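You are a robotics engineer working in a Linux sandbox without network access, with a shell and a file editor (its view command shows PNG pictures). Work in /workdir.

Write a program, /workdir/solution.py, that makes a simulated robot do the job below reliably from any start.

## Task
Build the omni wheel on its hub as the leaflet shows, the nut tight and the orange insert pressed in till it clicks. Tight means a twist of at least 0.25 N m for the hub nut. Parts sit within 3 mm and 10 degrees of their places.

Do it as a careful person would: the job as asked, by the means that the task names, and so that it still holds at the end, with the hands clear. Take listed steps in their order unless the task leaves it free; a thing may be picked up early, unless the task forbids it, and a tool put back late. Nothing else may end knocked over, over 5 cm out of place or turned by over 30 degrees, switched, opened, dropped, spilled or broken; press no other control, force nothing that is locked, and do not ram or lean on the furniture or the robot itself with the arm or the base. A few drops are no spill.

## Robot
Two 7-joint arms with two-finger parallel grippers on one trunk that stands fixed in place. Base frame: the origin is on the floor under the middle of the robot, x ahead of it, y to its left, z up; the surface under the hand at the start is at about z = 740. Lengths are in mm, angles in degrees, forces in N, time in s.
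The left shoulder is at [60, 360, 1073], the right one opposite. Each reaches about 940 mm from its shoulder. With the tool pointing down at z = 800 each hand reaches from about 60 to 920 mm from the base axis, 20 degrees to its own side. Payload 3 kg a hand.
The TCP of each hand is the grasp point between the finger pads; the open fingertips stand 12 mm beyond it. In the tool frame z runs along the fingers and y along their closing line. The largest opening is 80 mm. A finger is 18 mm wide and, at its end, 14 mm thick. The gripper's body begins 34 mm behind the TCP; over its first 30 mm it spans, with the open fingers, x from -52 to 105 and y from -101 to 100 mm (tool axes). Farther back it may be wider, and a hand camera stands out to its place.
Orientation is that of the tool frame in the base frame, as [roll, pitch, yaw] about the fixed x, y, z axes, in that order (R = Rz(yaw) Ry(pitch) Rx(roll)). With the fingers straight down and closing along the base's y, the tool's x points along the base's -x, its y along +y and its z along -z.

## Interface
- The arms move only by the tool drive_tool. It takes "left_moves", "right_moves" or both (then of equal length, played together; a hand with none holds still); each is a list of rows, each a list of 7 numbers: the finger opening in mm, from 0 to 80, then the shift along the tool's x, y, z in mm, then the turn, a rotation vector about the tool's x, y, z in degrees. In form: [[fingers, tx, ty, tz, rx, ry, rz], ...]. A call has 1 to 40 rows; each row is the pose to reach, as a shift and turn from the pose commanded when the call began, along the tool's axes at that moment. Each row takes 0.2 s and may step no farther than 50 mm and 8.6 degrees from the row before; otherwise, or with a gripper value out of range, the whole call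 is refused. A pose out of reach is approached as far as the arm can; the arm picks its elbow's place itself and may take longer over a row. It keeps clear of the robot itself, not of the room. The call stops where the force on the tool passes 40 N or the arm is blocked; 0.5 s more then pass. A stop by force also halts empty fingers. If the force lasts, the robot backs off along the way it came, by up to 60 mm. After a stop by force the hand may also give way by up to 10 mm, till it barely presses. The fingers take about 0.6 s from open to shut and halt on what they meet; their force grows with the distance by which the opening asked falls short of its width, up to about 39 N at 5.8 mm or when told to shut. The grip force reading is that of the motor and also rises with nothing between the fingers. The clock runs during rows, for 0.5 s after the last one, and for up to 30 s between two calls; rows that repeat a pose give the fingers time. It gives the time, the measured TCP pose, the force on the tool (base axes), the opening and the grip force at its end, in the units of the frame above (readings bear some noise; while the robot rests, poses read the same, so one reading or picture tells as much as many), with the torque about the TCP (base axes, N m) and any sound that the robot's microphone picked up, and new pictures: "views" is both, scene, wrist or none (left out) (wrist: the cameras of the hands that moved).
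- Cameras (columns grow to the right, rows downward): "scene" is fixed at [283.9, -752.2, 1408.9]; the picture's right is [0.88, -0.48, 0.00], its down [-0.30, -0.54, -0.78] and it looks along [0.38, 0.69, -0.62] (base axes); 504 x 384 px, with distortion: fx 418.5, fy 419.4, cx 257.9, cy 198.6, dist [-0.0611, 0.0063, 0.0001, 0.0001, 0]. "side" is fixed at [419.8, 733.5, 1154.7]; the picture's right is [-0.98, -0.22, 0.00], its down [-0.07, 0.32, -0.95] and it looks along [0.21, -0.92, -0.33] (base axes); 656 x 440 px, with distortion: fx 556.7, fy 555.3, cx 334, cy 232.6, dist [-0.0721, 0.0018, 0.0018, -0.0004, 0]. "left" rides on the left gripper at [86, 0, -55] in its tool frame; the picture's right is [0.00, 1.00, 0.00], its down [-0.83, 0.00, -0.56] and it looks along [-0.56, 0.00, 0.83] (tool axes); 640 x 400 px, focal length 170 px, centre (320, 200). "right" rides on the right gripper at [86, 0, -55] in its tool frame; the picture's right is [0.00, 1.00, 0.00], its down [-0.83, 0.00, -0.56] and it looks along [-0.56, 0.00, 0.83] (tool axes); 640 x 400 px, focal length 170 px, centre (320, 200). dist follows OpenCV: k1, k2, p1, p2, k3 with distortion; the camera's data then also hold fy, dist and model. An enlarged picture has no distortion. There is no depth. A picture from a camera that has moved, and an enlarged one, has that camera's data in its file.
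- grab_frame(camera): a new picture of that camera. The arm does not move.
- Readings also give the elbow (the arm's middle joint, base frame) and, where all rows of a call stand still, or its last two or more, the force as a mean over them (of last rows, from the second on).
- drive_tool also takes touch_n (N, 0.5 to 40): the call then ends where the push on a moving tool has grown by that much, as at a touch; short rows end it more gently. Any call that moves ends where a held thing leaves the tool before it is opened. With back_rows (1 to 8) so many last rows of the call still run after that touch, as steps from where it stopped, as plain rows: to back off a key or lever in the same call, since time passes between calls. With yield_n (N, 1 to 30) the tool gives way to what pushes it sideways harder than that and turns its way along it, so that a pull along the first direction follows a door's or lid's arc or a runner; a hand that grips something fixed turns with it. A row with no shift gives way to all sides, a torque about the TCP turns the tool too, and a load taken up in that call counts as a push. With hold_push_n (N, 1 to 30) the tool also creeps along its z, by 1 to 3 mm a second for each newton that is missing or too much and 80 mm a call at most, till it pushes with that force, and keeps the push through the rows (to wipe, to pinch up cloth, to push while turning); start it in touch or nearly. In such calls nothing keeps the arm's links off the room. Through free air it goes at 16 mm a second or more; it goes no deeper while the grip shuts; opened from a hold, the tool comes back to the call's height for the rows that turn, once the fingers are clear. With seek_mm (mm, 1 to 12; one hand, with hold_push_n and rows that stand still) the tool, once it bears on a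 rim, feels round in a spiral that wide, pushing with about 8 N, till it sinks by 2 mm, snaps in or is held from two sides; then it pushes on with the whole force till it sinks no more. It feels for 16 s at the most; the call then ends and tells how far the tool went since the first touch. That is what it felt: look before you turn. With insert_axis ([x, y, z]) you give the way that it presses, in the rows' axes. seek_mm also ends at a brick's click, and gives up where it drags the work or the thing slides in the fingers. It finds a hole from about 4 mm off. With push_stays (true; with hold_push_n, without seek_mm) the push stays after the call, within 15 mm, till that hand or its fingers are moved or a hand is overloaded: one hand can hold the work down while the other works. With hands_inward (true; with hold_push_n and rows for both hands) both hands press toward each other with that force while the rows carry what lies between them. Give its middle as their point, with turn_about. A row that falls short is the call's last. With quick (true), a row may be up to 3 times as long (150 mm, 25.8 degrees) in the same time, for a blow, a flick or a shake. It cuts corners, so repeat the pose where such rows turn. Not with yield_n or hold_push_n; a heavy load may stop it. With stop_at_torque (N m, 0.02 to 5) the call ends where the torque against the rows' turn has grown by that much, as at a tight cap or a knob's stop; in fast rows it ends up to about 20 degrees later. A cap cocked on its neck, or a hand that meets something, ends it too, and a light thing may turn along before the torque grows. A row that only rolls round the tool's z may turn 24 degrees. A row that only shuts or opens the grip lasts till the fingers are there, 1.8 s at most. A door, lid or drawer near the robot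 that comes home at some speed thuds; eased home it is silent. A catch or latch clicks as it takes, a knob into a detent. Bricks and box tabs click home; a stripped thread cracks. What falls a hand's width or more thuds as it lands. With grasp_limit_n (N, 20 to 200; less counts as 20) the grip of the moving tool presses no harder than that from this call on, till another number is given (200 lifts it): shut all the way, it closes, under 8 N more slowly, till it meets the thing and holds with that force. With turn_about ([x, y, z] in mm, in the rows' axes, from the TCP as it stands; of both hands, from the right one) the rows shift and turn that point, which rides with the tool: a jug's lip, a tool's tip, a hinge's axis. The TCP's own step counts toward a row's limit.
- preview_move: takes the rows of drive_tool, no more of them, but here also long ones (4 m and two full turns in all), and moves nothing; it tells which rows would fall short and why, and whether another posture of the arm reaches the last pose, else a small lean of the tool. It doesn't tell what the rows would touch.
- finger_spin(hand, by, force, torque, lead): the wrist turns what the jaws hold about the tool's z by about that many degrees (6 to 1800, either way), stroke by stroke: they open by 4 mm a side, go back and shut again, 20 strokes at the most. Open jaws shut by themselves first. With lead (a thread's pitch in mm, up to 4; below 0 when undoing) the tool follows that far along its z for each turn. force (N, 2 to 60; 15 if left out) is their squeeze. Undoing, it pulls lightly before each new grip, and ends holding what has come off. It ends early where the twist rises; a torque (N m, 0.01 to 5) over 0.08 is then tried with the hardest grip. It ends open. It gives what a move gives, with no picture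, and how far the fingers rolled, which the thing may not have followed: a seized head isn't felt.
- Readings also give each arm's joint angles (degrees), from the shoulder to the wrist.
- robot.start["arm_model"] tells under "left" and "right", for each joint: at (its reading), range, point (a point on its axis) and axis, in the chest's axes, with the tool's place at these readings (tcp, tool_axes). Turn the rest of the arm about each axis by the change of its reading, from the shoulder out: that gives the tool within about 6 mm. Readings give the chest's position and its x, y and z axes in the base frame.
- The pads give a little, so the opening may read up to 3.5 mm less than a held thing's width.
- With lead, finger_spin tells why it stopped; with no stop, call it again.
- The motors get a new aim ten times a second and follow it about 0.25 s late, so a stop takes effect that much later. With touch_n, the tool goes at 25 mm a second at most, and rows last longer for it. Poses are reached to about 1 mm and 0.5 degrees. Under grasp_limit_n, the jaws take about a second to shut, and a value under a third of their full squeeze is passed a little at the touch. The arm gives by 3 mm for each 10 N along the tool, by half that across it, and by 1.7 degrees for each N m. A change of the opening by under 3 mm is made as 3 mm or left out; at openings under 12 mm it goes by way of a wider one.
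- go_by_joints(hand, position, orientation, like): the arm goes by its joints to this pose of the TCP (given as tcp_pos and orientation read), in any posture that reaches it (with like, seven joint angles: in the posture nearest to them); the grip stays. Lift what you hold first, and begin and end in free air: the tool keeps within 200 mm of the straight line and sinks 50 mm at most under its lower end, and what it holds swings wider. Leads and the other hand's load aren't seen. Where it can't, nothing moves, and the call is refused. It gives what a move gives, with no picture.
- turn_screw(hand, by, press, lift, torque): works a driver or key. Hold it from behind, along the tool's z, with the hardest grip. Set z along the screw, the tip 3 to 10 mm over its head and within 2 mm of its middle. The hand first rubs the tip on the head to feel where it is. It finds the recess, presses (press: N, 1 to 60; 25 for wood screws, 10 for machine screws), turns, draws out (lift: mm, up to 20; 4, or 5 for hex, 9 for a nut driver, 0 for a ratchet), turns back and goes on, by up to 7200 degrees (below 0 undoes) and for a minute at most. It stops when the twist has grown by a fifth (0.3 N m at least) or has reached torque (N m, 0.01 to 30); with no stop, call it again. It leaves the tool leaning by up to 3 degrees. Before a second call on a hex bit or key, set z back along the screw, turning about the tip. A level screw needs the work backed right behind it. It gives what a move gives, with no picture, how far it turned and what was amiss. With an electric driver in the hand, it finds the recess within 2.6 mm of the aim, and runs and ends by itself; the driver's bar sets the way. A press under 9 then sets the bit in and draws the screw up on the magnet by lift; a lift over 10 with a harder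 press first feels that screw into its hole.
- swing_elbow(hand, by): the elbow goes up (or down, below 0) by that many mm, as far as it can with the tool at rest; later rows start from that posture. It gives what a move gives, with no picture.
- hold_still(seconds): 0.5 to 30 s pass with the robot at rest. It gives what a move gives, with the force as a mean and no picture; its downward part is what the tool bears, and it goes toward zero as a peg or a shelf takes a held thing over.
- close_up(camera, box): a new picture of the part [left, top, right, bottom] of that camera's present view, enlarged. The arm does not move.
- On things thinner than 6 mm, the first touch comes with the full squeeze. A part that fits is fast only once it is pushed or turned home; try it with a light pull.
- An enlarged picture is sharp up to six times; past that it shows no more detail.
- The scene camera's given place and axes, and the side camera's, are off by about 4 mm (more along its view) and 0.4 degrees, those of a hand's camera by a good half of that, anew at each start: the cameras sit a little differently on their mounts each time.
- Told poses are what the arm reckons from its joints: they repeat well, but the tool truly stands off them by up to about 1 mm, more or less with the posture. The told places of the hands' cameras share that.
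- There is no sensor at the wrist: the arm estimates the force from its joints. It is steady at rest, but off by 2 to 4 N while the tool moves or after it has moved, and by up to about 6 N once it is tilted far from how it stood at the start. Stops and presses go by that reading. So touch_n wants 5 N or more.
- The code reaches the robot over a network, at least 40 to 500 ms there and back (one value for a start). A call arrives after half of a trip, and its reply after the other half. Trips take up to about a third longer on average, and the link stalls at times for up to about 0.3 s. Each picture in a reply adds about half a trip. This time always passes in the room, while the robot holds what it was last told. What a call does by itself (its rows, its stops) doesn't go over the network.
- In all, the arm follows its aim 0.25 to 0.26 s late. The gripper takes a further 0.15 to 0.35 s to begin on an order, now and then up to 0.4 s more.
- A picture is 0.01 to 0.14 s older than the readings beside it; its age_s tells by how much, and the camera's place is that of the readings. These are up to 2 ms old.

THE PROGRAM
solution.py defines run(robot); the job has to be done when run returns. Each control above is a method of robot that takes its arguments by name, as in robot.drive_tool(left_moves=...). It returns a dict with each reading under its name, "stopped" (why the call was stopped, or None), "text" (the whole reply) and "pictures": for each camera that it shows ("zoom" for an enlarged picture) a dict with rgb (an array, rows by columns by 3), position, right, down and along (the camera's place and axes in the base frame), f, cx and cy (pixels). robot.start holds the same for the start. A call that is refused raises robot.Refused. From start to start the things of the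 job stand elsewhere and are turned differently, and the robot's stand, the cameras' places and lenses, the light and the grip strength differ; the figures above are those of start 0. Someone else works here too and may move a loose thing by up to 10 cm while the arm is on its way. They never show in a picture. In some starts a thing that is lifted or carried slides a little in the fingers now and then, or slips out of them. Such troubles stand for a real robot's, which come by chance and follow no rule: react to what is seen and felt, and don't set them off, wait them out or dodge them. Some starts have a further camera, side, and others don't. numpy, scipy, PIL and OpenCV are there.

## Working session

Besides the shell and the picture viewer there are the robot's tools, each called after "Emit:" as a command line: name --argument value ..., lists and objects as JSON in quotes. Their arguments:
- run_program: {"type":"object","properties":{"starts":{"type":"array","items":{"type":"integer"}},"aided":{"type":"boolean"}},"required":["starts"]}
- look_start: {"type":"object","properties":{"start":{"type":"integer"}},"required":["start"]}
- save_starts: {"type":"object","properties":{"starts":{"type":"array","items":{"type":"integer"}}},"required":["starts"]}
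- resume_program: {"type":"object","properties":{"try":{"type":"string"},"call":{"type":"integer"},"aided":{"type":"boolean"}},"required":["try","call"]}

Start 0 reads:
time: 0.0
left_tcp_pos: [663.0, 213.9, 1048.1]
left_orientation: [180.0, 0.1, -180.0]
left_ft_force: [0.0, 0.0, 0.0]
left_torque: [0.0, 0.0, 0.0]
left_gripper_width: 80.0
left_grip_force: 0.0
left_joint angles: [9.2, 13.6, 4.8, 104.2, -1.3, 62.2, 14.5]
left_elbow: [211.0, 328.9, 1361.0]
right_tcp_pos: [591.0, -225.1, 1057.2]
right_orientation: [180.0, 0.0, 180.0]
right_ft_force: [0.0, 0.0, 0.0]
right_torque: [0.0, 0.0, 0.0]
right_gripper_width: 80.0
right_grip_force: 0.0
right_joint angles: [9.9, 0.8, 4.4, 119.7, -0.1, 59.5, 14.3]
right_elbow: [144.0, -338.9, 1388.0]
chest position: [0.1, 0.1, 1073.0]
chest axes: [[1.0, 0.0004, 0.0], [-0.0004, 1.0, 0.0], [0.0, 0.0, 1.0]]
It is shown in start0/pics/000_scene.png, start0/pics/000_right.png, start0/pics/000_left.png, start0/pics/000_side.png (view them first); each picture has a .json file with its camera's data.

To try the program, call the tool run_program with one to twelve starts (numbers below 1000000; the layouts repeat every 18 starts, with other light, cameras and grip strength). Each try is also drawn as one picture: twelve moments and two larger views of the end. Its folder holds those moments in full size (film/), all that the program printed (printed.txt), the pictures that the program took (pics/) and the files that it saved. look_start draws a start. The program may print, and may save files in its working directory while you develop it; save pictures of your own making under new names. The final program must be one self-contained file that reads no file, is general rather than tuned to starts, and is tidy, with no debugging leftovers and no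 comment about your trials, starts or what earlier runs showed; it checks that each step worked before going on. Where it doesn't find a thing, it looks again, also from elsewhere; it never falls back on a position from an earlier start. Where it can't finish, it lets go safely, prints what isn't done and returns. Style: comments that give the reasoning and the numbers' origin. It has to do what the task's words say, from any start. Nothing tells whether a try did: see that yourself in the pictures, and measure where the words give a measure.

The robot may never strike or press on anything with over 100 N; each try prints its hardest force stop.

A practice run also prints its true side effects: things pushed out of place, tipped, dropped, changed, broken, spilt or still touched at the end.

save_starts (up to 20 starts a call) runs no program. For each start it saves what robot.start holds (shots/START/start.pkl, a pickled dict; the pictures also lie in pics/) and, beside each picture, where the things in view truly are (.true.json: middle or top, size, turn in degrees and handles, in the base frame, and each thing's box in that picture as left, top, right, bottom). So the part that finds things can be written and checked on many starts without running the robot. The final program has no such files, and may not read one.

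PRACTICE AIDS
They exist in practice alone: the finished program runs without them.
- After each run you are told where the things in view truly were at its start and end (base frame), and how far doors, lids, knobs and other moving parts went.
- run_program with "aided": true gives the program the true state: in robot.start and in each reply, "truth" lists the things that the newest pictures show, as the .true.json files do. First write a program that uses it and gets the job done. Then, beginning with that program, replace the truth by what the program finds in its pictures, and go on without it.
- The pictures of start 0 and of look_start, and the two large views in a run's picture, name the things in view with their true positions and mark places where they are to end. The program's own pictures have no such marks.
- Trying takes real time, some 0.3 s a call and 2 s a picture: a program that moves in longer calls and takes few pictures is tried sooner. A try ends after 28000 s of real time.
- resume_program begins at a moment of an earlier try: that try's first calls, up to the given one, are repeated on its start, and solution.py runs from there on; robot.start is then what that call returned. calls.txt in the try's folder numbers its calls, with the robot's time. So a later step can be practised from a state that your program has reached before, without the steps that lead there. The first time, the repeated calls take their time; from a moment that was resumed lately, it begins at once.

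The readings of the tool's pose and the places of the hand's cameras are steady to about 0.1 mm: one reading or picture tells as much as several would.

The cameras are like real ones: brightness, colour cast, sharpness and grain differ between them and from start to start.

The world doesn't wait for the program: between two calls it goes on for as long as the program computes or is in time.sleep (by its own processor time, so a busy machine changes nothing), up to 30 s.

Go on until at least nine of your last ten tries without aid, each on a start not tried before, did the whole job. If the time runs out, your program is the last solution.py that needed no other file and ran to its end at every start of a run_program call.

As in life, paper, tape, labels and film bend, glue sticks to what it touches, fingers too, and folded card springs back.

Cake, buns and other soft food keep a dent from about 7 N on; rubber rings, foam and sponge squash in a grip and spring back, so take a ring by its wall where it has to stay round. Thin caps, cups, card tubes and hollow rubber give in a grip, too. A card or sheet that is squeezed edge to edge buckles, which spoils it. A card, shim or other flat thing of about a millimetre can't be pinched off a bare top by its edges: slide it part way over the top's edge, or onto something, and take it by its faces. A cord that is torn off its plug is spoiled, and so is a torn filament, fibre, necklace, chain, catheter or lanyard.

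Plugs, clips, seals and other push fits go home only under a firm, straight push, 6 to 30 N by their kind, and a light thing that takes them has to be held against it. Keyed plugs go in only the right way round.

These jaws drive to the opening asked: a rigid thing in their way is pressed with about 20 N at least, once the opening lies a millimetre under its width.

```bash
cd /workdir && ls -laR . | head -50 && cat start0/pics/*.json; nproc; free -g; python3 -c "import cv2, scipy, numpy, sys; print(cv2.__version__, scipy.__version__, numpy.__version__, sys.version)"
```

```text
.:
total 16
drwxr-xr-x  4 agent agent 4096 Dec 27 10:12 .
drwxr-xr-x 22 root  root  4096 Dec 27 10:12 ..
drwxr-xr-x  2 agent agent 4096 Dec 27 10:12 pics
drwxr-xr-x  3 agent agent 4096 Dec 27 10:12 start0

./pics:
total 8
drwxr-xr-x 2 agent agent 4096 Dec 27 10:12 .
drwxr-xr-x 4 agent agent 4096 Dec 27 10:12 ..

./start0:
total 12
drwxr-xr-x 3 agent agent 4096 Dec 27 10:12 .
drwxr-xr-x 4 agent agent 4096 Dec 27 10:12 ..
drwxr-xr-x 2 agent agent 4096 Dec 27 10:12 pics

./start0/pics:
total 1396
drwxr-xr-x 2 agent agent   4096 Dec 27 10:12 .
drwxr-xr-x 3 agent agent   4096 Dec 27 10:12 ..
-rw-r--r-- 1 agent agent    192 Jan  1  1970 000_left.json
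-rw-r--r-- 1 agent agent 355347 Jan  1  1970 000_left.png
-rw-r--r-- 1 agent agent    192 Jan  1  1970 000_right.json
-rw-r--r-- 1 agent agent 381529 Jan  1  1970 000_right.png
-rw-r--r-- 1 agent agent    275 Jan  1  1970 000_scene.json
-rw-r--r-- 1 agent agent 279683 Jan  1  1970 000_scene.png
-rw-r--r-- 1 agent agent    275 Jan  1  1970 000_side.json
-rw-r--r-- 1 agent agent 377846 Jan  1  1970 000_side.png
{"position": [579.5, 213.3, 1102.6], "right": [-0.0008, 1.0, 0.001], "down": [0.8264, 0.0001, 0.5631], "along": [0.5631, 0.0012, -0.8264], "f": 170.2, "cx": 320.0, "cy": 200.0, "age_s": 0.047}{"position": [505.3, -224.6, 1112.3], "right": [-0.0006, 1.0, 0.0008], "down": [0.8264, 0.0001, 0.563], "along": [0.563, 0.0009, -0.8264], "f": 170.2, "cx": 320.0, "cy": 200.0, "age_s": 0.055}{"position": [283.9, -752.2, 1408.9], "right": [0.8761, -0.4821, 0.0], "down": [-0.2988, -0.5431, -0.7847], "along": [0.3783, 0.6875, -0.6198], "f": 418.5, "cx": 257.9, "cy": 198.6, "fy": 419.4, "dist": [-0.0611, 0.0063, 0.0001, 0.0001, 0], "model": "radial", "age_s": 0.102}{"position": [419.8, 733.5, 1154.7], "right": [-0.9756, -0.2195, 0.0], "down": [-0.0716, 0.318, -0.9454], "along": [0.2075, -0.9223, -0.3259], "f": 556.7, "cx": 334.0, "cy": 232.6, "fy": 555.3, "dist": [-0.0721, 0.0018, 0.0018, -0.0004, 0], "model": "radial", "age_s": 0.095}2
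               total        used        free      shared  buff/cache   available
Mem:               3           0           3           0           0           3
Swap:              0           0           0
4.12.0 1.16.1 2.3.5 3.13.15 (main, Aug  5 2026, 12:25:43) [GCC 15.3.0]
```

View /workdir/start0/pics/000_scene.png

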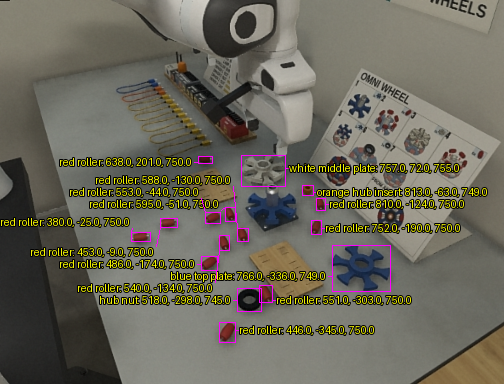

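View /workdir/start0/pics/000_right.png

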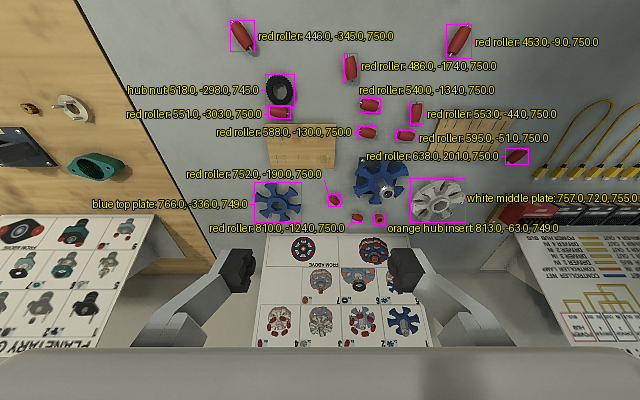

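View /workdir/start0/pics/000_left.png

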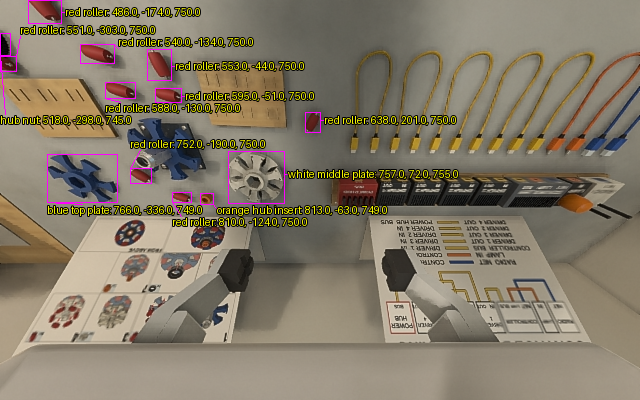

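View /workdir/start0/pics/000_side.png

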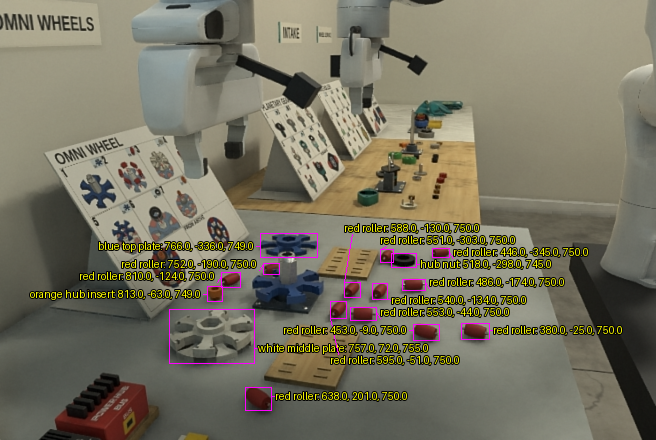

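Emit:
save_starts --starts '[0,1,2,3,4,5,6,7,8,9,10,11,12,13,14,15,16,17]'

```text
shots/0: start.pkl, pics/000_scene.true.json, pics/000_right.true.json, pics/000_left.true.json, pics/000_side.true.json
shots/1: start.pkl, pics/000_scene.true.json, pics/000_right.true.json, pics/000_left.true.json, pics/000_side.true.json
shots/2: start.pkl, pics/000_scene.true.json, pics/000_right.true.json, pics/000_left.true.json, pics/000_side.true.json
shots/3: start.pkl, pics/000_scene.true.json, pics/000_right.true.json, pics/000_left.true.json, pics/000_side.true.json
shots/4: start.pkl, pics/000_scene.true.json, pics/000_right.true.json, pics/000_left.true.json, pics/000_side.true.json
shots/5: start.pkl, pics/000_scene.true.json, pics/000_right.true.json, pics/000_left.true.json, pics/000_side.true.json
shots/6: start.pkl, pics/000_scene.true.json, pics/000_right.true.json, pics/000_left.true.json, pics/000_side.true.json
shots/7: start.pkl, pics/000_scene.true.json, pics/000_right.true.json, pics/000_left.true.json, pics/000_side.true.json
shots/8: start.pkl, pics/000_scene.true.json, pics/000_right.true.json, pics/000_left.true.json, pics/000_side.true.json
shots/9: start.pkl, pics/000_scene.true.json, pics/000_right.true.json, pics/000_left.true.json, pics/000_side.true.json
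shots/10: start.pkl, pics/000_scene.true.json, pics/000_right.true.json, pics/000_left.true.json, pics/000_side.true.json
shots/11: start.pkl, pics/000_scene.true.json, pics/000_right.true.json, pics/000_left.true.json, pics/000_side.true.json
shots/12: start.pkl, pics/000_scene.true.json, pics/000_right.true.json, pics/000_left.true.json, pics/000_side.true.json
shots/13: start.pkl, pics/000_scene.true.json, pics/000_right.true.json, pics/000_left.true.json, pics/000_side.true.json
shots/14: start.pkl, pics/000_scene.true.json, pics/000_right.true.json, pics/000_left.true.json, pics/000_side.true.json
shots/15: start.pkl, pics/000_scene.true.json, pics/000_right.true.json, pics/000_left.true.json, pics/000_side.true.json
shots/16: start.pkl, pics/000_scene.true.json, pics/000_right.true.json, pics/000_left.true.json, pics/000_side.true.json
shots/17: start.pkl, pics/000_scene.true.json, pics/000_right.true.json, pics/000_left.true.json, pics/000_side.true.json
```

```bash
cd /workdir && ls -R shots | head -40; cat shots/0/pics/*scene*.true.json
```

```text
shots:
0
1
10
11
12
13
14
15
16
17
2
3
4
5
6
7
8
9

shots/0:
pics
start.pkl

shots/0/pics:
000_left.json
000_left.png
000_left.true.json
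000_right.json
000_right.png
000_right.true.json
000_scene.json
000_scene.png
000_scene.true.json
000_side.json
000_side.png
000_side.true.json

shots/1:
pics
{"time_s": 0.0, "things": [{"name": "white middle plate", "centre": [757.0, 72.0, 755.0], "size": [121.0, 121.0, 31.0], "yaw": 104.0, "tilt": 0, "foot_top_z": [740.0, 771.0], "box": [241, 155, 285, 186]}, {"name": "blue top plate", "centre": [766.0, -336.0, 749.0], "size": [121.0, 117.0, 18.0], "yaw": -170.0, "tilt": 0, "foot_top_z": [740.0, 758.0], "box": [332, 245, 390, 291]}, {"name": "red roller", "centre": [810.0, -124.0, 750.0], "size": [20.0, 40.0, 20.0], "yaw": 154.0, "tilt": 0, "foot_top_z": [740.0, 760.0], "box": [316, 198, 325, 210]}, {"name": "red roller", "centre": [638.0, 201.0, 750.0], "size": [20.0, 40.0, 20.0], "yaw": -120.0, "tilt": 0, "foot_top_z": [740.0, 760.0], "box": [198, 156, 212, 163]}, {"name": "red roller", "centre": [486.0, -174.0, 750.0], "size": [20.0, 40.0, 20.0], "yaw": 107.0, "tilt": 0, "foot_top_z": [740.0, 760.0], "box": [201, 256, 217, 270]}, {"name": "red roller", "centre": [595.0, -51.0, 750.0], "size": [20.0, 40.0, 20.0], "yaw": -11.0, "tilt": 0, "foot_top_z": [740.0, 760.0], "box": [225, 207, 235, 221]}, {"name": "red roller", "centre": [553.0, -44.0, 750.0], "size": [20.0, 40.0, 20.0], "yaw": -81.0, "tilt": 74, "foot_top_z": [738.0, 763.0], "box": [205, 212, 220, 223]}, {"name": "red roller", "centre": [540.0, -134.0, 750.0], "size": [20.0, 40.0, 20.0], "yaw": -12.0, "tilt": 0, "foot_top_z": [740.0, 760.0], "box": [219, 235, 229, 250]}, {"name": "red roller", "centre": [380.0, -25.0, 750.0], "size": [20.0, 40.0, 20.0], "yaw": 75.0, "tilt": 0, "foot_top_z": [740.0, 760.0], "box": [131, 232, 150, 241]}, {"name": "red roller", "centre": [752.0, -190.0, 750.0], "size": [20.0, 40.0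, 20.0], "yaw": 132.0, "tilt": 0, "foot_top_z": [740.0, 760.0], "box": [311, 220, 321, 234]}, {"name": "red roller", "centre": [453.0, -9.0, 750.0], "size": [20.0, 40.0, 20.0], "yaw": 72.0, "tilt": 0, "foot_top_z": [740.0, 760.0], "box": [160, 218, 177, 227]}, {"name": "red roller", "centre": [551.0, -303.0, 750.0], "size": [20.0, 40.0, 20.0], "yaw": -10.0, "tilt": 172, "foot_top_z": [738.0, 762.0], "box": [259, 285, 272, 302]}, {"name": "red roller", "centre": [588.0, -130.0, 750.0], "size": [20.0, 40.0, 20.0], "yaw": -15.0, "tilt": 0, "foot_top_z": [740.0, 760.0], "box": [237, 228, 248, 241]}, {"name": "red roller", "centre": [446.0, -345.0, 750.0], "size": [20.0, 40.0, 20.0], "yaw": -56.0, "tilt": 0, "foot_top_z": [740.0, 760.0], "box": [219, 322, 235, 342]}, {"name": "hub nut", "centre": [518.0, -298.0, 745.0], "size": [48.0, 48.0, 11.0], "yaw": -81.0, "tilt": 0, "foot_top_z": [740.0, 751.0], "box": [237, 288, 261, 311]}, {"name": "orange hub insert", "centre": [813.0, -63.0, 749.0], "size": [25.0, 25.0, 19.0], "yaw": -60.0, "tilt": 0, "foot_top_z": [740.0, 759.0], "box": [302, 185, 313, 195]}]}
```

```bash
cd /workdir && python3 -c "
import pickle, json, numpy as np
s=pickle.load(open('shots/0/start.pkl','rb'))
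for k,v in s.items():
    if k=='pictures':
        for c,p in v.items(): print(c,{a:(b if a!='rgb' else b.shape) for a,b in p.items()})
    else: print(k,':',v)
for i in range(18):
    s=pickle.load(open(f'shots/{i}/start.pkl','rb'))
    print(i,list(s['pictures']),s['left_tcp_pos'],s['right_tcp_pos'],s['chest position'])
    seen={}
    for c in s['pictures']:
        for t in json.load(open(f'shots/{i}/pics/000_{c}.true.json'))['things']:
            seen[(t['name'],tuple(t['centre']))]=t
    print('   ',[(k[0],k[1],t['yaw'],t['tilt']) for k,t in seen.items() if 'roller' not in k[0]], sum('roller' in k[0] for k in seen))
"
mkdir -p w && python3 -c "
from PIL import Image
for cam,n in (('scene',0),('right',1)):
    ims=[Image.open(f'shots/{i}/pics/000_{cam}.png') for i in range(9)]
    w,h=ims[0].size
    M=Image.new('RGB',(w*3,h*3))
    for i,im in enumerate(ims): M.paste(im,((i%3)*w,(i//3)*h))
    M.save(f'w/m_{cam}.png')
"
```

```text
stopped : None
text : time: 0.0
left_tcp_pos: [663.0, 213.9, 1048.1]
left_orientation: [180.0, 0.1, -180.0]
left_ft_force: [0.0, 0.0, 0.0]
left_torque: [0.0, 0.0, 0.0]
left_gripper_width: 80.0
left_grip_force: 0.0
left_joint angles: [9.2, 13.6, 4.8, 104.2, -1.3, 62.2, 14.5]
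left_elbow: [211.0, 328.9, 1361.0]
right_tcp_pos: [591.0, -225.1, 1057.2]
right_orientation: [180.0, 0.0, 180.0]
right_ft_force: [0.0, 0.0, 0.0]
right_torque: [0.0, 0.0, 0.0]
right_gripper_width: 80.0
right_grip_force: 0.0
right_joint angles: [9.9, 0.8, 4.4, 119.7, -0.1, 59.5, 14.3]
right_elbow: [144.0, -338.9, 1388.0]
chest position: [0.1, 0.1, 1073.0]
chest axes: [[1.0, 0.0004, 0.0], [-0.0004, 1.0, 0.0], [0.0, 0.0, 1.0]]
time : 0.0
left_tcp_pos : [663.0, 213.9, 1048.1]
left_orientation : [180.0, 0.1, -180.0]
left_ft_force : [0.0, 0.0, 0.0]
left_torque : [0.0, 0.0, 0.0]
left_gripper_width : 80.0
left_grip_force : 0.0
left_joint angles : [9.2, 13.6, 4.8, 104.2, -1.3, 62.2, 14.5]
left_elbow : [211.0, 328.9, 1361.0]
right_tcp_pos : [591.0, -225.1, 1057.2]
right_orientation : [180.0, 0.0, 180.0]
right_ft_force : [0.0, 0.0, 0.0]
right_torque : [0.0, 0.0, 0.0]
right_gripper_width : 80.0
right_grip_force : 0.0
right_joint angles : [9.9, 0.8, 4.4, 119.7, -0.1, 59.5, 14.3]
right_elbow : [144.0, -338.9, 1388.0]
chest position : [0.1, 0.1, 1073.0]
chest axes : [[1.0, 0.0004, 0.0], [-0.0004, 1.0, 0.0], [0.0, 0.0, 1.0]]
scene {'position': array([ 283.9, -752.2, 1408.9]), 'right': array([ 0.8761, -0.4821,  0.    ]), 'down': array([-0.2988, -0.5431, -0.7847]), 'along': array([ 0.3783,  0.6875, -0.6198]), 'f': 418.5, 'cx': 257.9, 'cy': 198.6, 'fy': 419.4, 'dist': array([-0.0611,  0.0063,  0.0001,  0.0001,  0.    ]), 'model': 'radial', 'age_s': 0.102, 'rgb': (384, 504, 3)}
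right {'position': array([ 505.3, -224.6, 1112.3]), 'right': array([-6.e-04,  1.e+00,  8.e-04]), 'down': array([8.264e-01, 1.000e-04, 5.630e-01]), 'along': array([ 0.563 ,  0.0009, -0.8264]), 'f': 170.2, 'cx': 320.0, 'cy': 200.0, 'age_s': 0.055, 'rgb': (400, 640, 3)}
left {'position': array([ 579.5,  213.3, 1102.6]), 'right': array([-8.e-04,  1.e+00,  1.e-03]), 'down': array([8.264e-01, 1.000e-04, 5.631e-01]), 'along': array([ 0.5631,  0.0012, -0.8264]), 'f': 170.2, 'cx': 320.0, 'cy': 200.0, 'age_s': 0.047, 'rgb': (400, 640, 3)}
side {'position': array([ 419.8,  733.5, 1154.7]), 'right': array([-0.9756, -0.2195,  0.    ]), 'down': array([-0.0716,  0.318 , -0.9454]), 'along': array([ 0.2075, -0.9223, -0.3259]), 'f': 556.7, 'cx': 334.0, 'cy': 232.6, 'fy': 555.3, 'dist': array([-0.0721,  0.0018,  0.0018, -0.0004,  0.    ]), 'model': 'radial', 'age_s': 0.095, 'rgb': (440, 656, 3)}
arm_model : {'left': {'at': [9.24, 13.58, 4.8, 104.2, -1.3, 62.22, 14.51], 'range': [[-164.0, 164.0], [-99.0, 99.0], [-164.0, 164.0], [6.0, 174.0], [-164.0, 164.0], [-33.0, 179.0], [-209.0, 119.0]], 'point': [[60.0, 360.0, 0.0], [60.0, 360.0, 0.0], [133.2, 348.1, 307.2], [211.0, 328.4, 287.9], [577.7, 235.5, 182.2], [577.7, 235.5, 182.2], [663.0, 213.4, 75.2]], 'axis': [[0.0, 0.0, -1.0], [0.1606, 0.987, 0.0], [-0.2318, 0.0377, -0.972], [0.2404, 0.9705, -0.0197], [-0.8569, 0.2217, 0.4653], [0.2507, 0.9681, 0.0005], [-0.0009, -0.0003, 1.0]], 'slides': [False, False, False, False, False, False, False], 'tcp': [663.1, 213.5, -24.8], 'tool_axes': [[-1.0, 0.0001, -0.0009], [0.0001, 1.0, 0.0003], [0.0009, 0.0003, -1.0]]}, 'right': {'at': [9.88, 0.79, 4.36, 119.69, -0.07, 59.51, 14.3], 'range': [[-164.0, 164.0], [-99.0, 99.0], [-164.0, 164.0], [6.0, 174.0], [-164.0, 164.0], [-33.0, 179.0], [-209.0, 119.0]],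 'point': [[60.0, -360.0, 0.0], [60.0, -360.0, 0.0], [64.3, -359.3, 316.0], [144.2, -339.0, 314.8], [505.5, -247.1, 191.2], [505.5, -247.1, 191.2], [590.9, -225.4, 84.2]], 'axis': [[0.0, 0.0, 1.0], [-0.1716, 0.9852, 0.0], [0.0135, 0.0024, 0.9999], [-0.246, 0.9693, 0.001], [0.8352, 0.2125, -0.5072], [-0.2466, 0.9691, 0.0], [0.0003, 0.0001, -1.0]], 'slides': [False, False, False, False, False, False, False], 'tcp': [590.9, -225.4, -15.8], 'tool_axes': [[-1.0, 0.0005, -0.0003], [0.0005, 1.0, 0.0001], [0.0003, 0.0001, -1.0]]}}
0 ['scene', 'right', 'left', 'side'] [663.0, 213.9, 1048.1] [591.0, -225.1, 1057.2] [0.1, 0.1, 1073.0]
    [('white middle plate', (757.0, 72.0, 755.0), 104.0, 0), ('blue top plate', (766.0, -336.0, 749.0), -170.0, 0), ('hub nut', (518.0, -298.0, 745.0), -81.0, 0), ('orange hub insert', (813.0, -63.0, 749.0), -60.0, 0)] 12
1 ['scene', 'right', 'left', 'side'] [605.0, 214.9, 1029.7] [499.9, -184.7, 1085.2] [0.0, -0.0, 1073.1]
    [('white middle plate', (779.0, 166.0, 755.0), -20.0, 0), ('blue top plate', (767.0, -163.0, 749.0), -167.0, 0), ('hub nut', (492.0, -68.0, 745.0), -34.0, 0), ('orange hub insert', (524.0, -185.0, 749.0), 66.0, 0)] 12
2 ['scene', 'right', 'left', 'side'] [514.3, 230.7, 1077.7] [497.2, -259.3, 1023.3] [0.1, 0.3, 1073.1]
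    [('white middle plate', (774.0, 202.0, 755.0), 90.0, 0), ('blue top plate', (749.0, -185.0, 749.0), 177.0, 0), ('hub nut', (413.0, -151.0, 745.0), 93.0, 0), ('orange hub insert', (816.0, -85.0, 749.0), 101.0, 0)] 12
3 ['scene', 'right', 'left', 'side'] [554.4, 225.9, 1088.2] [600.0, -277.0, 1100.6] [-0.0, -0.3, 1073.0]
    [('white middle plate', (767.0, 173.0, 755.0), 91.0, 0), ('blue top plate', (771.0, -187.0, 749.0), -3.0, 0), ('hub nut', (458.0, -211.0, 745.0), 12.0, 0), ('orange hub insert', (590.0, -24.0, 749.0), 110.0, 0)] 12
4 ['scene', 'right', 'left', 'side'] [485.7, 403.9, 1041.9] [566.2, -35.8, 1071.6] [0.0, -0.1, 1072.9]
    [('white middle plate', (757.0, 275.0, 755.0), -92.0, 0), ('blue top plate', (773.0, -112.0, 749.0), -98.0, 0), ('hub nut', (542.0, 132.0, 745.0), 87.0, 0), ('orange hub insert', (483.0, 223.0, 749.0), 175.0, 0)] 12
5 ['scene', 'right', 'left', 'side'] [603.0, 234.3, 1046.8] [503.3, -267.6, 1078.1] [-0.2, 0.2, 1073.0]
    [('white middle plate', (764.0, 207.0, 755.0), -84.0, 0), ('blue top plate', (751.0, -206.0, 749.0), -93.0, 0), ('hub nut', (479.0, -153.0, 745.0), 96.0, 0), ('orange hub insert', (799.0, -26.0, 749.0), 29.0, 0)] 12
6 ['scene', 'right', 'left', 'side'] [597.9, 247.6, 1111.0] [541.0, -135.3, 1039.3] [0.0, 0.0, 1072.9]
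    [('white middle plate', (794.0, 227.0, 755.0), -89.0, 0), ('blue top plate', (765.0, -203.0, 749.0), -122.0, 0), ('hub nut', (596.0, 66.0, 745.0), -117.0, 0), ('orange hub insert', (480.0, 188.0, 749.0), -9.0, 0)] 12
7 ['scene', 'right', 'left', 'side'] [636.1, 262.4, 1040.7] [638.5, -273.7, 1032.6] [0.0, 0.2, 1073.0]
    [('white middle plate', (773.0, 132.0, 755.0), 107.0, 0), ('blue top plate', (788.0, -401.0, 749.0), -1.0, 0), ('hub nut', (573.0, -44.0, 745.0), -113.0, 0), ('orange hub insert', (808.0, -130.0, 749.0), -153.0, 0)] 12
8 ['scene', 'right', 'left', 'side'] [574.0, 266.2, 1052.1] [440.6, -277.1, 1057.7] [0.2, 0.1, 1073.1]
    [('white middle plate', (769.0, 56.0, 755.0), -85.0, 0), ('blue top plate', (773.0, -254.0, 749.0), -106.0, 0), ('hub nut', (517.0, -116.0, 745.0), -63.0, 0), ('orange hub insert', (503.0, -234.0, 749.0), 65.0, 0)] 12
9 ['scene', 'right', 'left', 'side'] [636.4, 284.0, 1029.6] [618.2, -212.6, 1035.6] [0.2, 0.1, 1073.1]
    [('white middle plate', (778.0, 190.0, 755.0), -14.0, 0), ('blue top plate', (788.0, -276.0, 749.0), -180.0, 0), ('hub nut', (554.0, 50.0, 745.0), 151.0, 0), ('orange hub insert', (827.0, -27.0, 749.0), 99.0, 0)] 12
10 ['scene', 'right', 'left', 'side'] [565.9, 315.7, 1016.5] [510.3, -189.8, 1062.0] [-0.0, -0.2, 1073.0]
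    [('white middle plate', (828.0, 172.0, 755.0), -11.0, 0), ('blue top plate', (823.0, -154.0, 749.0), -108.0, 0), ('hub nut', (519.0, 15.0, 745.0), -147.0, 0), ('orange hub insert', (614.0, 84.0, 749.0), 81.0, 0)] 12
11 ['scene', 'right', 'left', 'side'] [629.0, 271.7, 1047.5] [575.0, -235.1, 1107.5] [0.0, -0.1, 1073.0]
    [('white middle plate', (753.0, 151.0, 755.0), -87.0, 0), ('blue top plate', (756.0, -227.0, 749.0), 4.0, 0), ('hub nut', (523.0, 57.0, 745.0), -33.0, 0), ('orange hub insert', (712.0, -93.0, 749.0), -90.0, 0)] 12
12 ['scene', 'right', 'left', 'side'] [577.3, 250.9, 1068.1] [599.5, -282.7, 1098.4] [-0.1, 0.3, 1072.9]
    [('white middle plate', (766.0, 252.0, 755.0), 30.0, 0), ('blue top plate', (780.0, -102.0, 749.0), -95.0, 0), ('hub nut', (823.0, 18.0, 745.0), -4.0, 0), ('orange hub insert', (647.0, -230.0, 749.0), 55.0, 0)] 12
13 ['scene', 'right', 'left', 'side'] [553.4, 281.5, 1023.8] [553.9, -151.3, 1074.2] [-0.0, -0.1, 1072.9]
    [('white middle plate', (784.0, 277.0, 755.0), -12.0, 0), ('blue top plate', (764.0, -161.0, 749.0), 87.0, 0), ('hub nut', (817.0, 153.0, 745.0), 180.0, 0), ('orange hub insert', (449.0, -32.0, 749.0), 96.0, 0)] 12
14 ['scene', 'right', 'left', 'side'] [393.7, 345.1, 1025.3] [595.8, -118.9, 1017.4] [-0.0, 0.1, 1073.2]
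    [('white middle plate', (777.0, 349.0, 755.0), 74.0, 0), ('blue top plate', (775.0, -116.0, 749.0), -112.0, 0), ('hub nut', (797.0, 54.0, 745.0), 20.0, 0), ('orange hub insert', (800.0, 135.0, 749.0), -147.0, 0)] 12
15 ['scene', 'right', 'left', 'side'] [604.2, 304.7, 1041.8] [513.1, -172.6, 1099.5] [-0.2, -0.0, 1073.0]
    [('white middle plate', (764.0, 379.0, 755.0), 147.0, 0), ('blue top plate', (799.0, -116.0, 749.0), 179.0, 0), ('hub nut', (608.0, 148.0, 745.0), -143.0, 0), ('orange hub insert', (522.0, 51.0, 749.0), -28.0, 0)] 12
16 ['scene', 'right', 'left', 'side'] [602.8, 310.6, 1066.2] [652.6, -169.5, 1101.0] [-0.1, 0.2, 1073.2]
    [('white middle plate', (751.0, 290.0, 755.0), -84.0, 0), ('blue top plate', (750.0, -33.0, 749.0), -97.0, 0), ('hub nut', (526.0, 159.0, 745.0), -19.0, 0), ('orange hub insert', (526.0, -134.0, 749.0), -49.0, 0)] 12
17 ['scene', 'right', 'left', 'side'] [585.1, 347.7, 1006.5] [630.3, -207.5, 1052.6] [0.1, 0.2, 1072.9]
    [('white middle plate', (768.0, 252.0, 755.0), -76.0, 0), ('blue top plate', (754.0, -74.0, 749.0), 0.0, 0), ('hub nut', (465.0, 262.0, 745.0), 10.0, 0), ('orange hub insert', (814.0, 54.0, 749.0), -7.0, 0)] 12
```

View /workdir/w/m_scene.png

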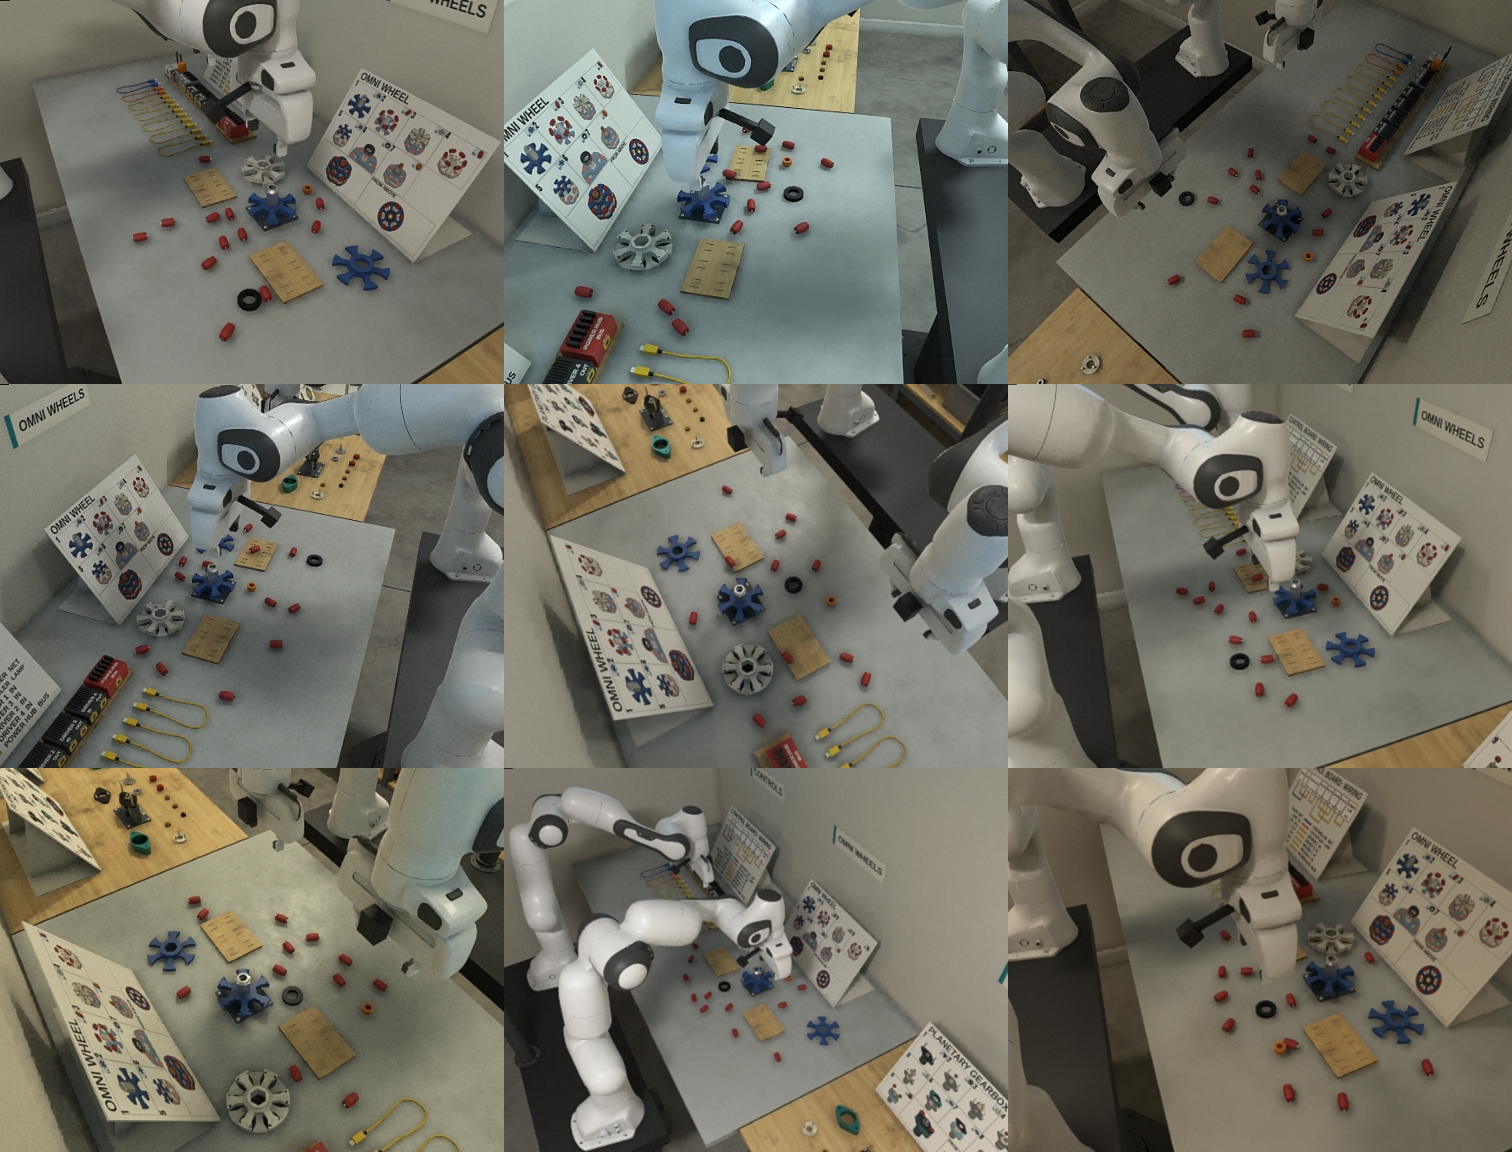

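View /workdir/w/m_right.png

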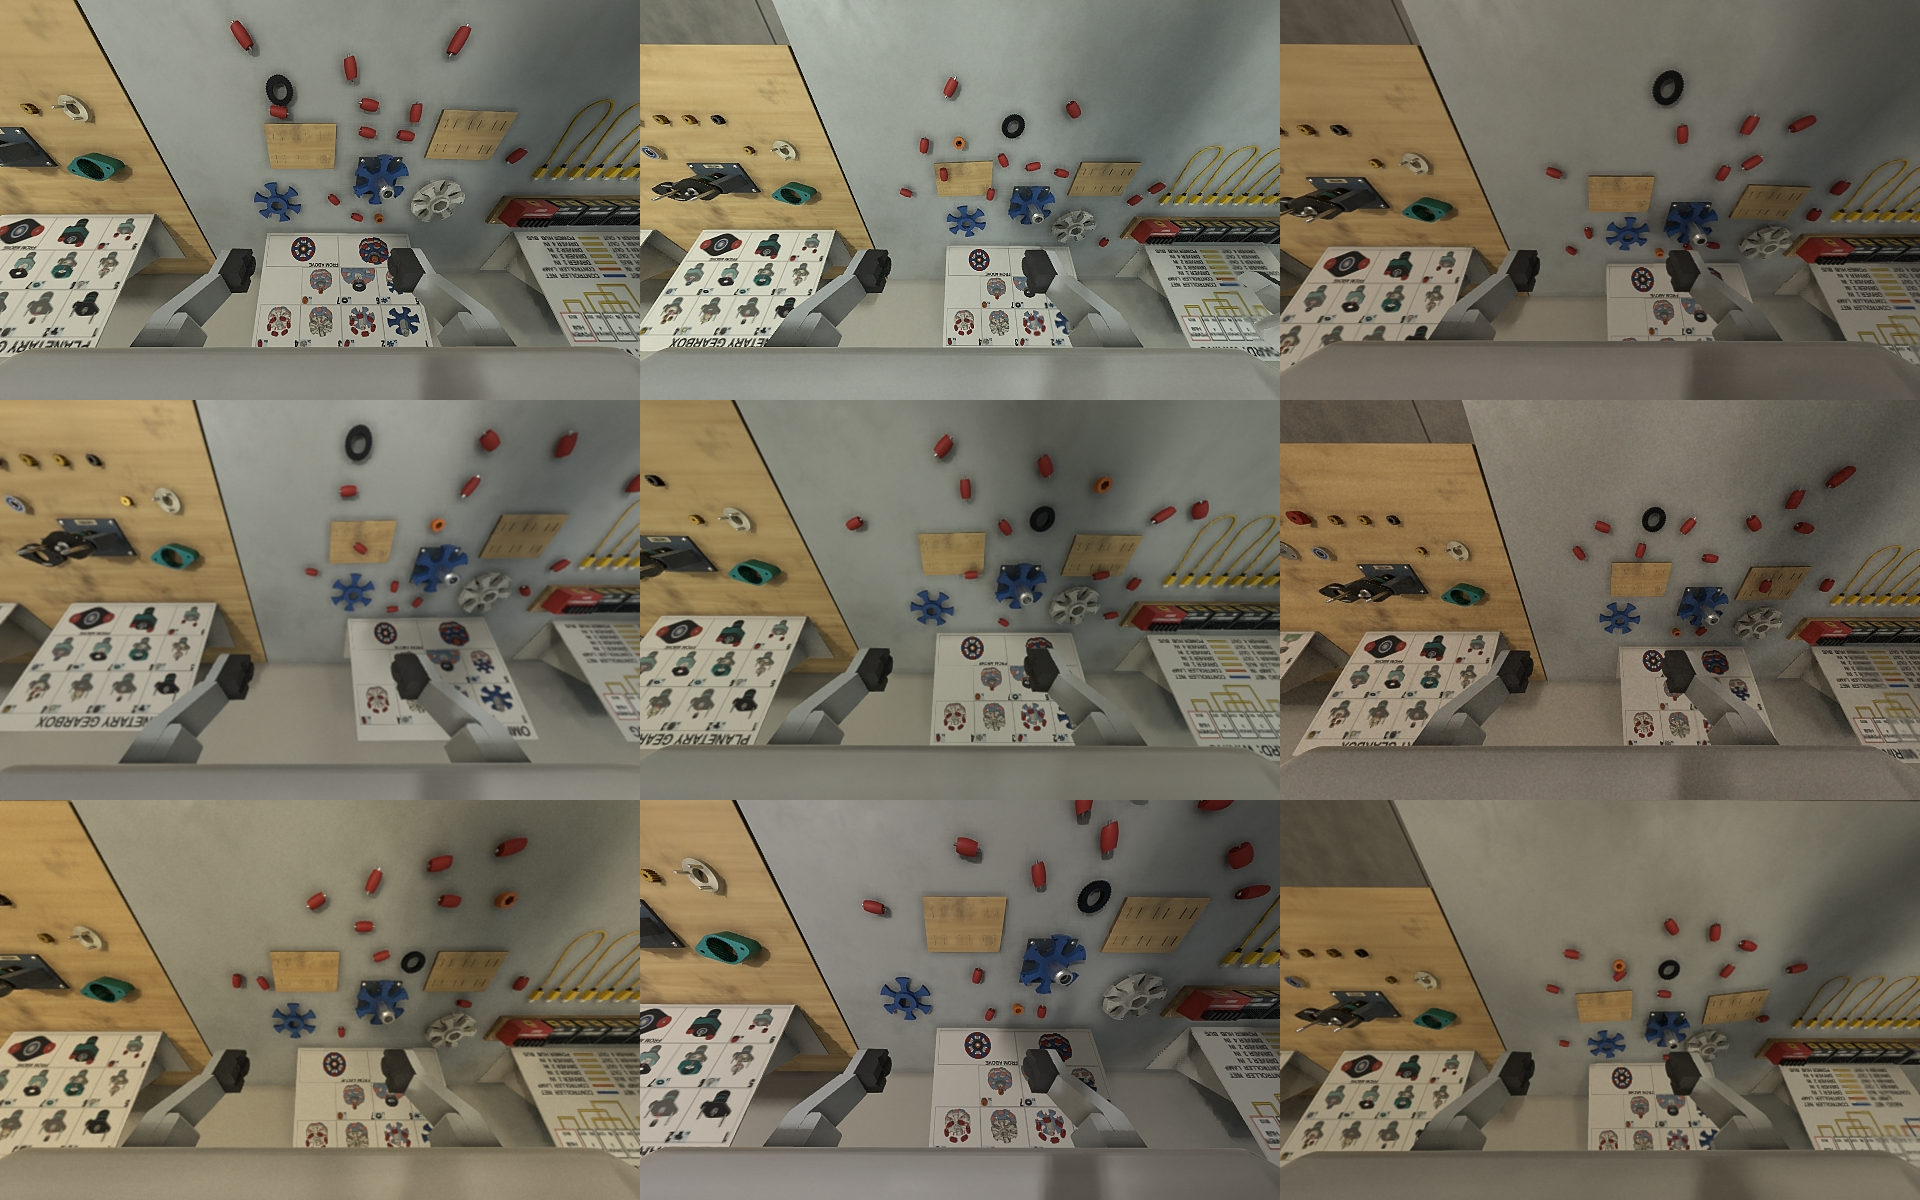

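```bash
cd /workdir && cat > base.py <<'EOF'
import math, pickle, json
import numpy as np
import cv2
from scipy.spatial.transform import Rotation as Rot

def R_of(rpy): return Rot.from_euler('xyz', rpy, degrees=True).as_matrix()
def Rz(a): return Rot.from_euler('z', a, degrees=True).as_matrix()
def Ry(a): return Rot.from_euler('y', a, degrees=True).as_matrix()
def Rx(a): return Rot.from_euler('x', a, degrees=True).as_matrix()
DOWN = np.diag([-1.0, 1.0, -1.0])
def down(yaw, lean=0): return Rz(yaw) @ DOWN @ Ry(lean)

class Arm:
    def __init__(s, robot, side):
        s.robot, s.side = robot, side
        s.last = robot.start
        s.p = np.array(robot.start[side+'_tcp_pos'], float)
        s.R = R_of(robot.start[side+'_orientation'])
        s.g = robot.start[side+'_gripper_width']
    def sync(s):
        s.p = np.array(s.last[s.side+'_tcp_pos'], float); s.R = R_of(s.last[s.side+'_orientation'])
    def rows(s, way, step=40, ang=8):
        rows = []; p0, R0 = s.p, s.R
        for p, R, g in way:
            p = np.array(p, float)
            rv = Rot.from_matrix(R0.T @ R).as_rotvec()
            n = max(1, math.ceil(np.linalg.norm(p-p0)/step), math.ceil(np.degrees(np.linalg.norm(rv))/ang))
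            for i in range(1, n+1):
                pi = p0+(p-p0)*i/n; Ri = R0 @ Rot.from_rotvec(rv*i/n).as_matrix()
                rows.append([float(g)]+list(map(float, s.R.T@(pi-s.p)))+list(map(float, Rot.from_matrix(s.R.T@Ri).as_rotvec(degrees=True))))
            p0, R0 = p, R
        return rows
    def go(s, p=None, R=None, g=None, step=40, ang=8, hold=0, **kw):
        p = s.p if p is None else np.array(p, float); R = s.R if R is None else R; g = s.g if g is None else g
        rows = s.rows([(p, R, g)], step, ang)
        rows += [rows[-1]]*hold
        r = s.robot.drive_tool(**{s.side+'_moves': rows}, **kw)
        s.last = r; s.g = g
        if r['stopped']: s.sync()
        else: s.p, s.R = p, R
        return r
    def show(s, tag=''):
        r = s.last; k = s.side
        print(tag, 't', r['time'], r[k+'_tcp_pos'], r[k+'_orientation'], 'F', r[k+'_ft_force'], 'T', r[k+'_torque'], 'w', r[k+'_gripper_width'], 'gf', r[k+'_grip_force'], 'J', r[k+'_joint angles'], 'stop', r['stopped'])

def project(pic, P):
    P = np.asarray(P, float) - pic['position']
    z = P @ pic['along']
    return np.stack([pic['cx']+pic['f']*(P@pic['right'])/z, pic['cy']+pic['f']*(P@pic['down'])/z], -1)
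EOF
cat base.py > solution.py && cat >> solution.py <<'EOF'

def run(robot):
    print(robot.start.get('truth'))
    Rr = Arm(robot,'right'); L = Arm(robot,'left')
    L.go([450,450,1050]); L.show()
    r=Rr.go([720,-160,950], down(0,-10), views='both'); Rr.show(); print(r['text'])
    for box in ([160,150,480,350],[200,180,320,280],[320,180,440,280],[200,260,320,360],[320,260,440,360]):
        z=robot.close_up(camera='right',box=box); print(z['text']); print({k:v for k,v in z['pictures']['zoom'].items() if k!='rgb'}, z['pictures']['zoom']['rgb'].shape)
    Rr.go([450,-450,1050], down(0)); Rr.show()
    for box in ([305,60,504,265],[335,75,420,150],[405,105,500,190],[315,110,400,200],[370,150,460,240]):
        z=robot.close_up(camera='scene',box=box)
    for box in ([40,120,260,320],[50,150,130,215],[110,140,190,205],[80,200,160,270],[140,180,240,280],[245,240,335,320],[160,295,265,370],[250,222,330,265]):
        z=robot.close_up(camera='side',box=box)
EOF
```

```text
(no output)
```

Emit:
run_program --starts '[0]' --aided true

```text
start 0: the program ran to its end; ended at 9 s after 21 calls; force stops 0; side effects: none; picture: runs/002_start0/film.png
truly, at the start (base frame, mm): white middle plate middle [757.0, 72.0, 755.0], turned 104.0 degrees; blue top plate middle [766.0, -336.0, 749.0], turned -170.0 degrees; red roller middle [810.0, -124.0, 750.0], turned 154.0 degrees; red roller middle [638.0, 201.0, 750.0], turned -120.0 degrees; red roller middle [486.0, -174.0, 750.0], turned 107.0 degrees; red roller middle [595.0, -51.0, 750.0], turned -11.0 degrees; red roller middle [553.0, -44.0, 750.0], turned -81.0 degrees; red roller middle [540.0, -134.0, 750.0], turned -12.0 degrees; red roller middle [380.0, -25.0, 750.0], turned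 75.0 degrees; red roller middle [752.0, -190.0, 750.0], turned 132.0 degrees; red roller middle [453.0, -9.0, 750.0], turned 72.0 degrees; red roller middle [551.0, -303.0, 750.0], turned -10.0 degrees; red roller middle [588.0, -130.0, 750.0], turned -15.0 degrees; red roller middle [446.0, -345.0, 750.0], turned -56.0 degrees; hub nut middle [518.0, -298.0, 745.0], turned -81.0 degrees; orange hub insert middle [813.0, -63.0, 749.0], turned -60.0 degrees
truly, at the end (base frame, mm): white middle plate middle [757.0, 72.0, 755.0], turned 104.0 degrees; blue top plate middle [766.0, -336.0, 749.0], turned -170.0 degrees; red roller middle [810.0, -124.0, 750.0], turned 154.0 degrees; red roller middle [638.0, 201.0, 750.0], turned -120.0 degrees; red roller middle [486.0, -174.0, 750.0], turned 107.0 degrees; red roller middle [595.0, -51.0, 750.0], turned -11.0 degrees; red roller middle [553.0, -44.0, 750.0], turned -81.0 degrees; red roller middle [540.0, -134.0, 750.0], turned -12.0 degrees; red roller middle [380.0, -25.0, 750.0], turned 75.0 degrees; red roller middle [752.0, -190.0, 750.0], turned 132.0 degrees; red roller middle [453.0, -9.0, 750.0], turned 72.0 degrees; red roller middle [551.0, -303.0, 750.0], turned -10.0 degrees; red roller middle [588.0, -130.0, 750.0], turned -15.0 degrees; red roller middle [446.0, -345.0, 750.0], turned -56.0 degrees; hub nut middle [518.0, -298.0, 745.0], turned -81.0 degrees; orange hub insert middle [813.0, -63.0, 749.0], turned -60.0 degrees
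] w 80.0 gf 0.0 J [13.8, 27.3, 3.9, 101.7, -7.3, 42.0, 22.3] stop None
time: 4.0
left_tcp_pos: [450.1, 449.9, 1050.3]
left_orientation: [180.0, 0.1, -180.0]
left_ft_force: [0.7, -1.5, 0.8]
left_torque: [0.22, 0.21, -0.08]
left_gripper_width: 80.0
left_grip_force: 0.0
left_joint angles: [-3.9, -24.8, -8.6, 147.1, -4.3, 57.4, -9.5]
left_elbow: [1.1, 368.0, 1394.1]
right_tcp_pos: [719.1, -160.1, 949.2]
right_orientation: [-179.8, 9.8, 179.9]
right_ft_force: [-2.1, -0.3, -1.2]
right_torque: [0.15, -0.31, 0.04]
right_gripper_width: 80.0
right_grip_force: 0.0
right_joint angles: [13.8, 27.3, 3.9, 101.7, -7.3, 42.0, 22.3]
right_elbow: [270.1, -302.1, 1315.9]
right joints allow a turn about the tool's z of: [130.0, -250.0]
chest position: [0.2, 0.1, 1073.0]
chest axes: [[1.0, 0.0001, -0.0001], [-0.0001, 1.0, 0.0], [0.0001, 0.0, 1.0]]
2.00 times; it has an f, cx and cy of its own
{'position': array([ 626.4, -159.2,  989.1]), 'right': array([ 0.0012,  1.    , -0.0021]), 'down': array([7.171e-01, 6.000e-04, 6.971e-01]), 'along': array([ 0.6971, -0.0024, -0.7171]), 'f': 340.4, 'cx': 320.0, 'cy': 100.0, 'age_s': 0.046} (400, 640, 3)
4.00 times; it has an f, cx and cy of its own
{'position': array([ 626.5, -159.3,  989. ]), 'right': array([ 0.0014,  1.    , -0.0021]), 'down': array([7.174e-01, 4.000e-04, 6.968e-01]), 'along': array([ 0.6968, -0.0025, -0.7173]), 'f': 680.8, 'cx': 560.0, 'cy': 80.0, 'age_s': 0.043} (400, 640, 3)
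4.00 times; it has an f, cx and cy of its own
{'position': array([ 626.4, -159.3,  989. ]), 'right': array([ 0.0015,  1.    , -0.002 ]), 'down': array([7.173e-01, 3.000e-04, 6.969e-01]), 'along': array([ 0.6969, -0.0025, -0.7173]), 'f': 680.8, 'cx': 80.0, 'cy': 80.0, 'age_s': 0.04} (400, 640, 3)
4.00 times; it has an f, cx and cy of its own
{'position': array([ 626.4, -159.3,  988.9]), 'right': array([ 0.0015,  1.    , -0.002 ]), 'down': array([7.173e-01, 3.000e-04, 6.969e-01]), 'along': array([ 0.6969, -0.0025, -0.7173]), 'f': 680.8, 'cx': 560.0, 'cy': -240.0, 'age_s': 0.028} (400, 640, 3)
4.00 times; it has an f, cx and cy of its own
{'position': array([ 626.4, -159.3,  988.9]), 'right': array([ 0.0015,  1.    , -0.002 ]), 'down': array([7.172e-01, 3.000e-04, 6.970e-01]), 'along': array([ 0.697 , -0.0025, -0.7172]), 'f': 680.8, 'cx': 80.0, 'cy': -240.0, 'age_s': 0.025} (400, 640, 3)
 t 7.5 [449.3, -450.4, 1049.7] [179.9, 0.3, -179.8] F [-0.3, 0.9, -0.7] T [-0.1, 0.03, 0.09] w 80.0 gf 0.0 J [-4.3, -25.0, -8.5, 147.4, -4.1, 57.1, -10.0] stop None
```

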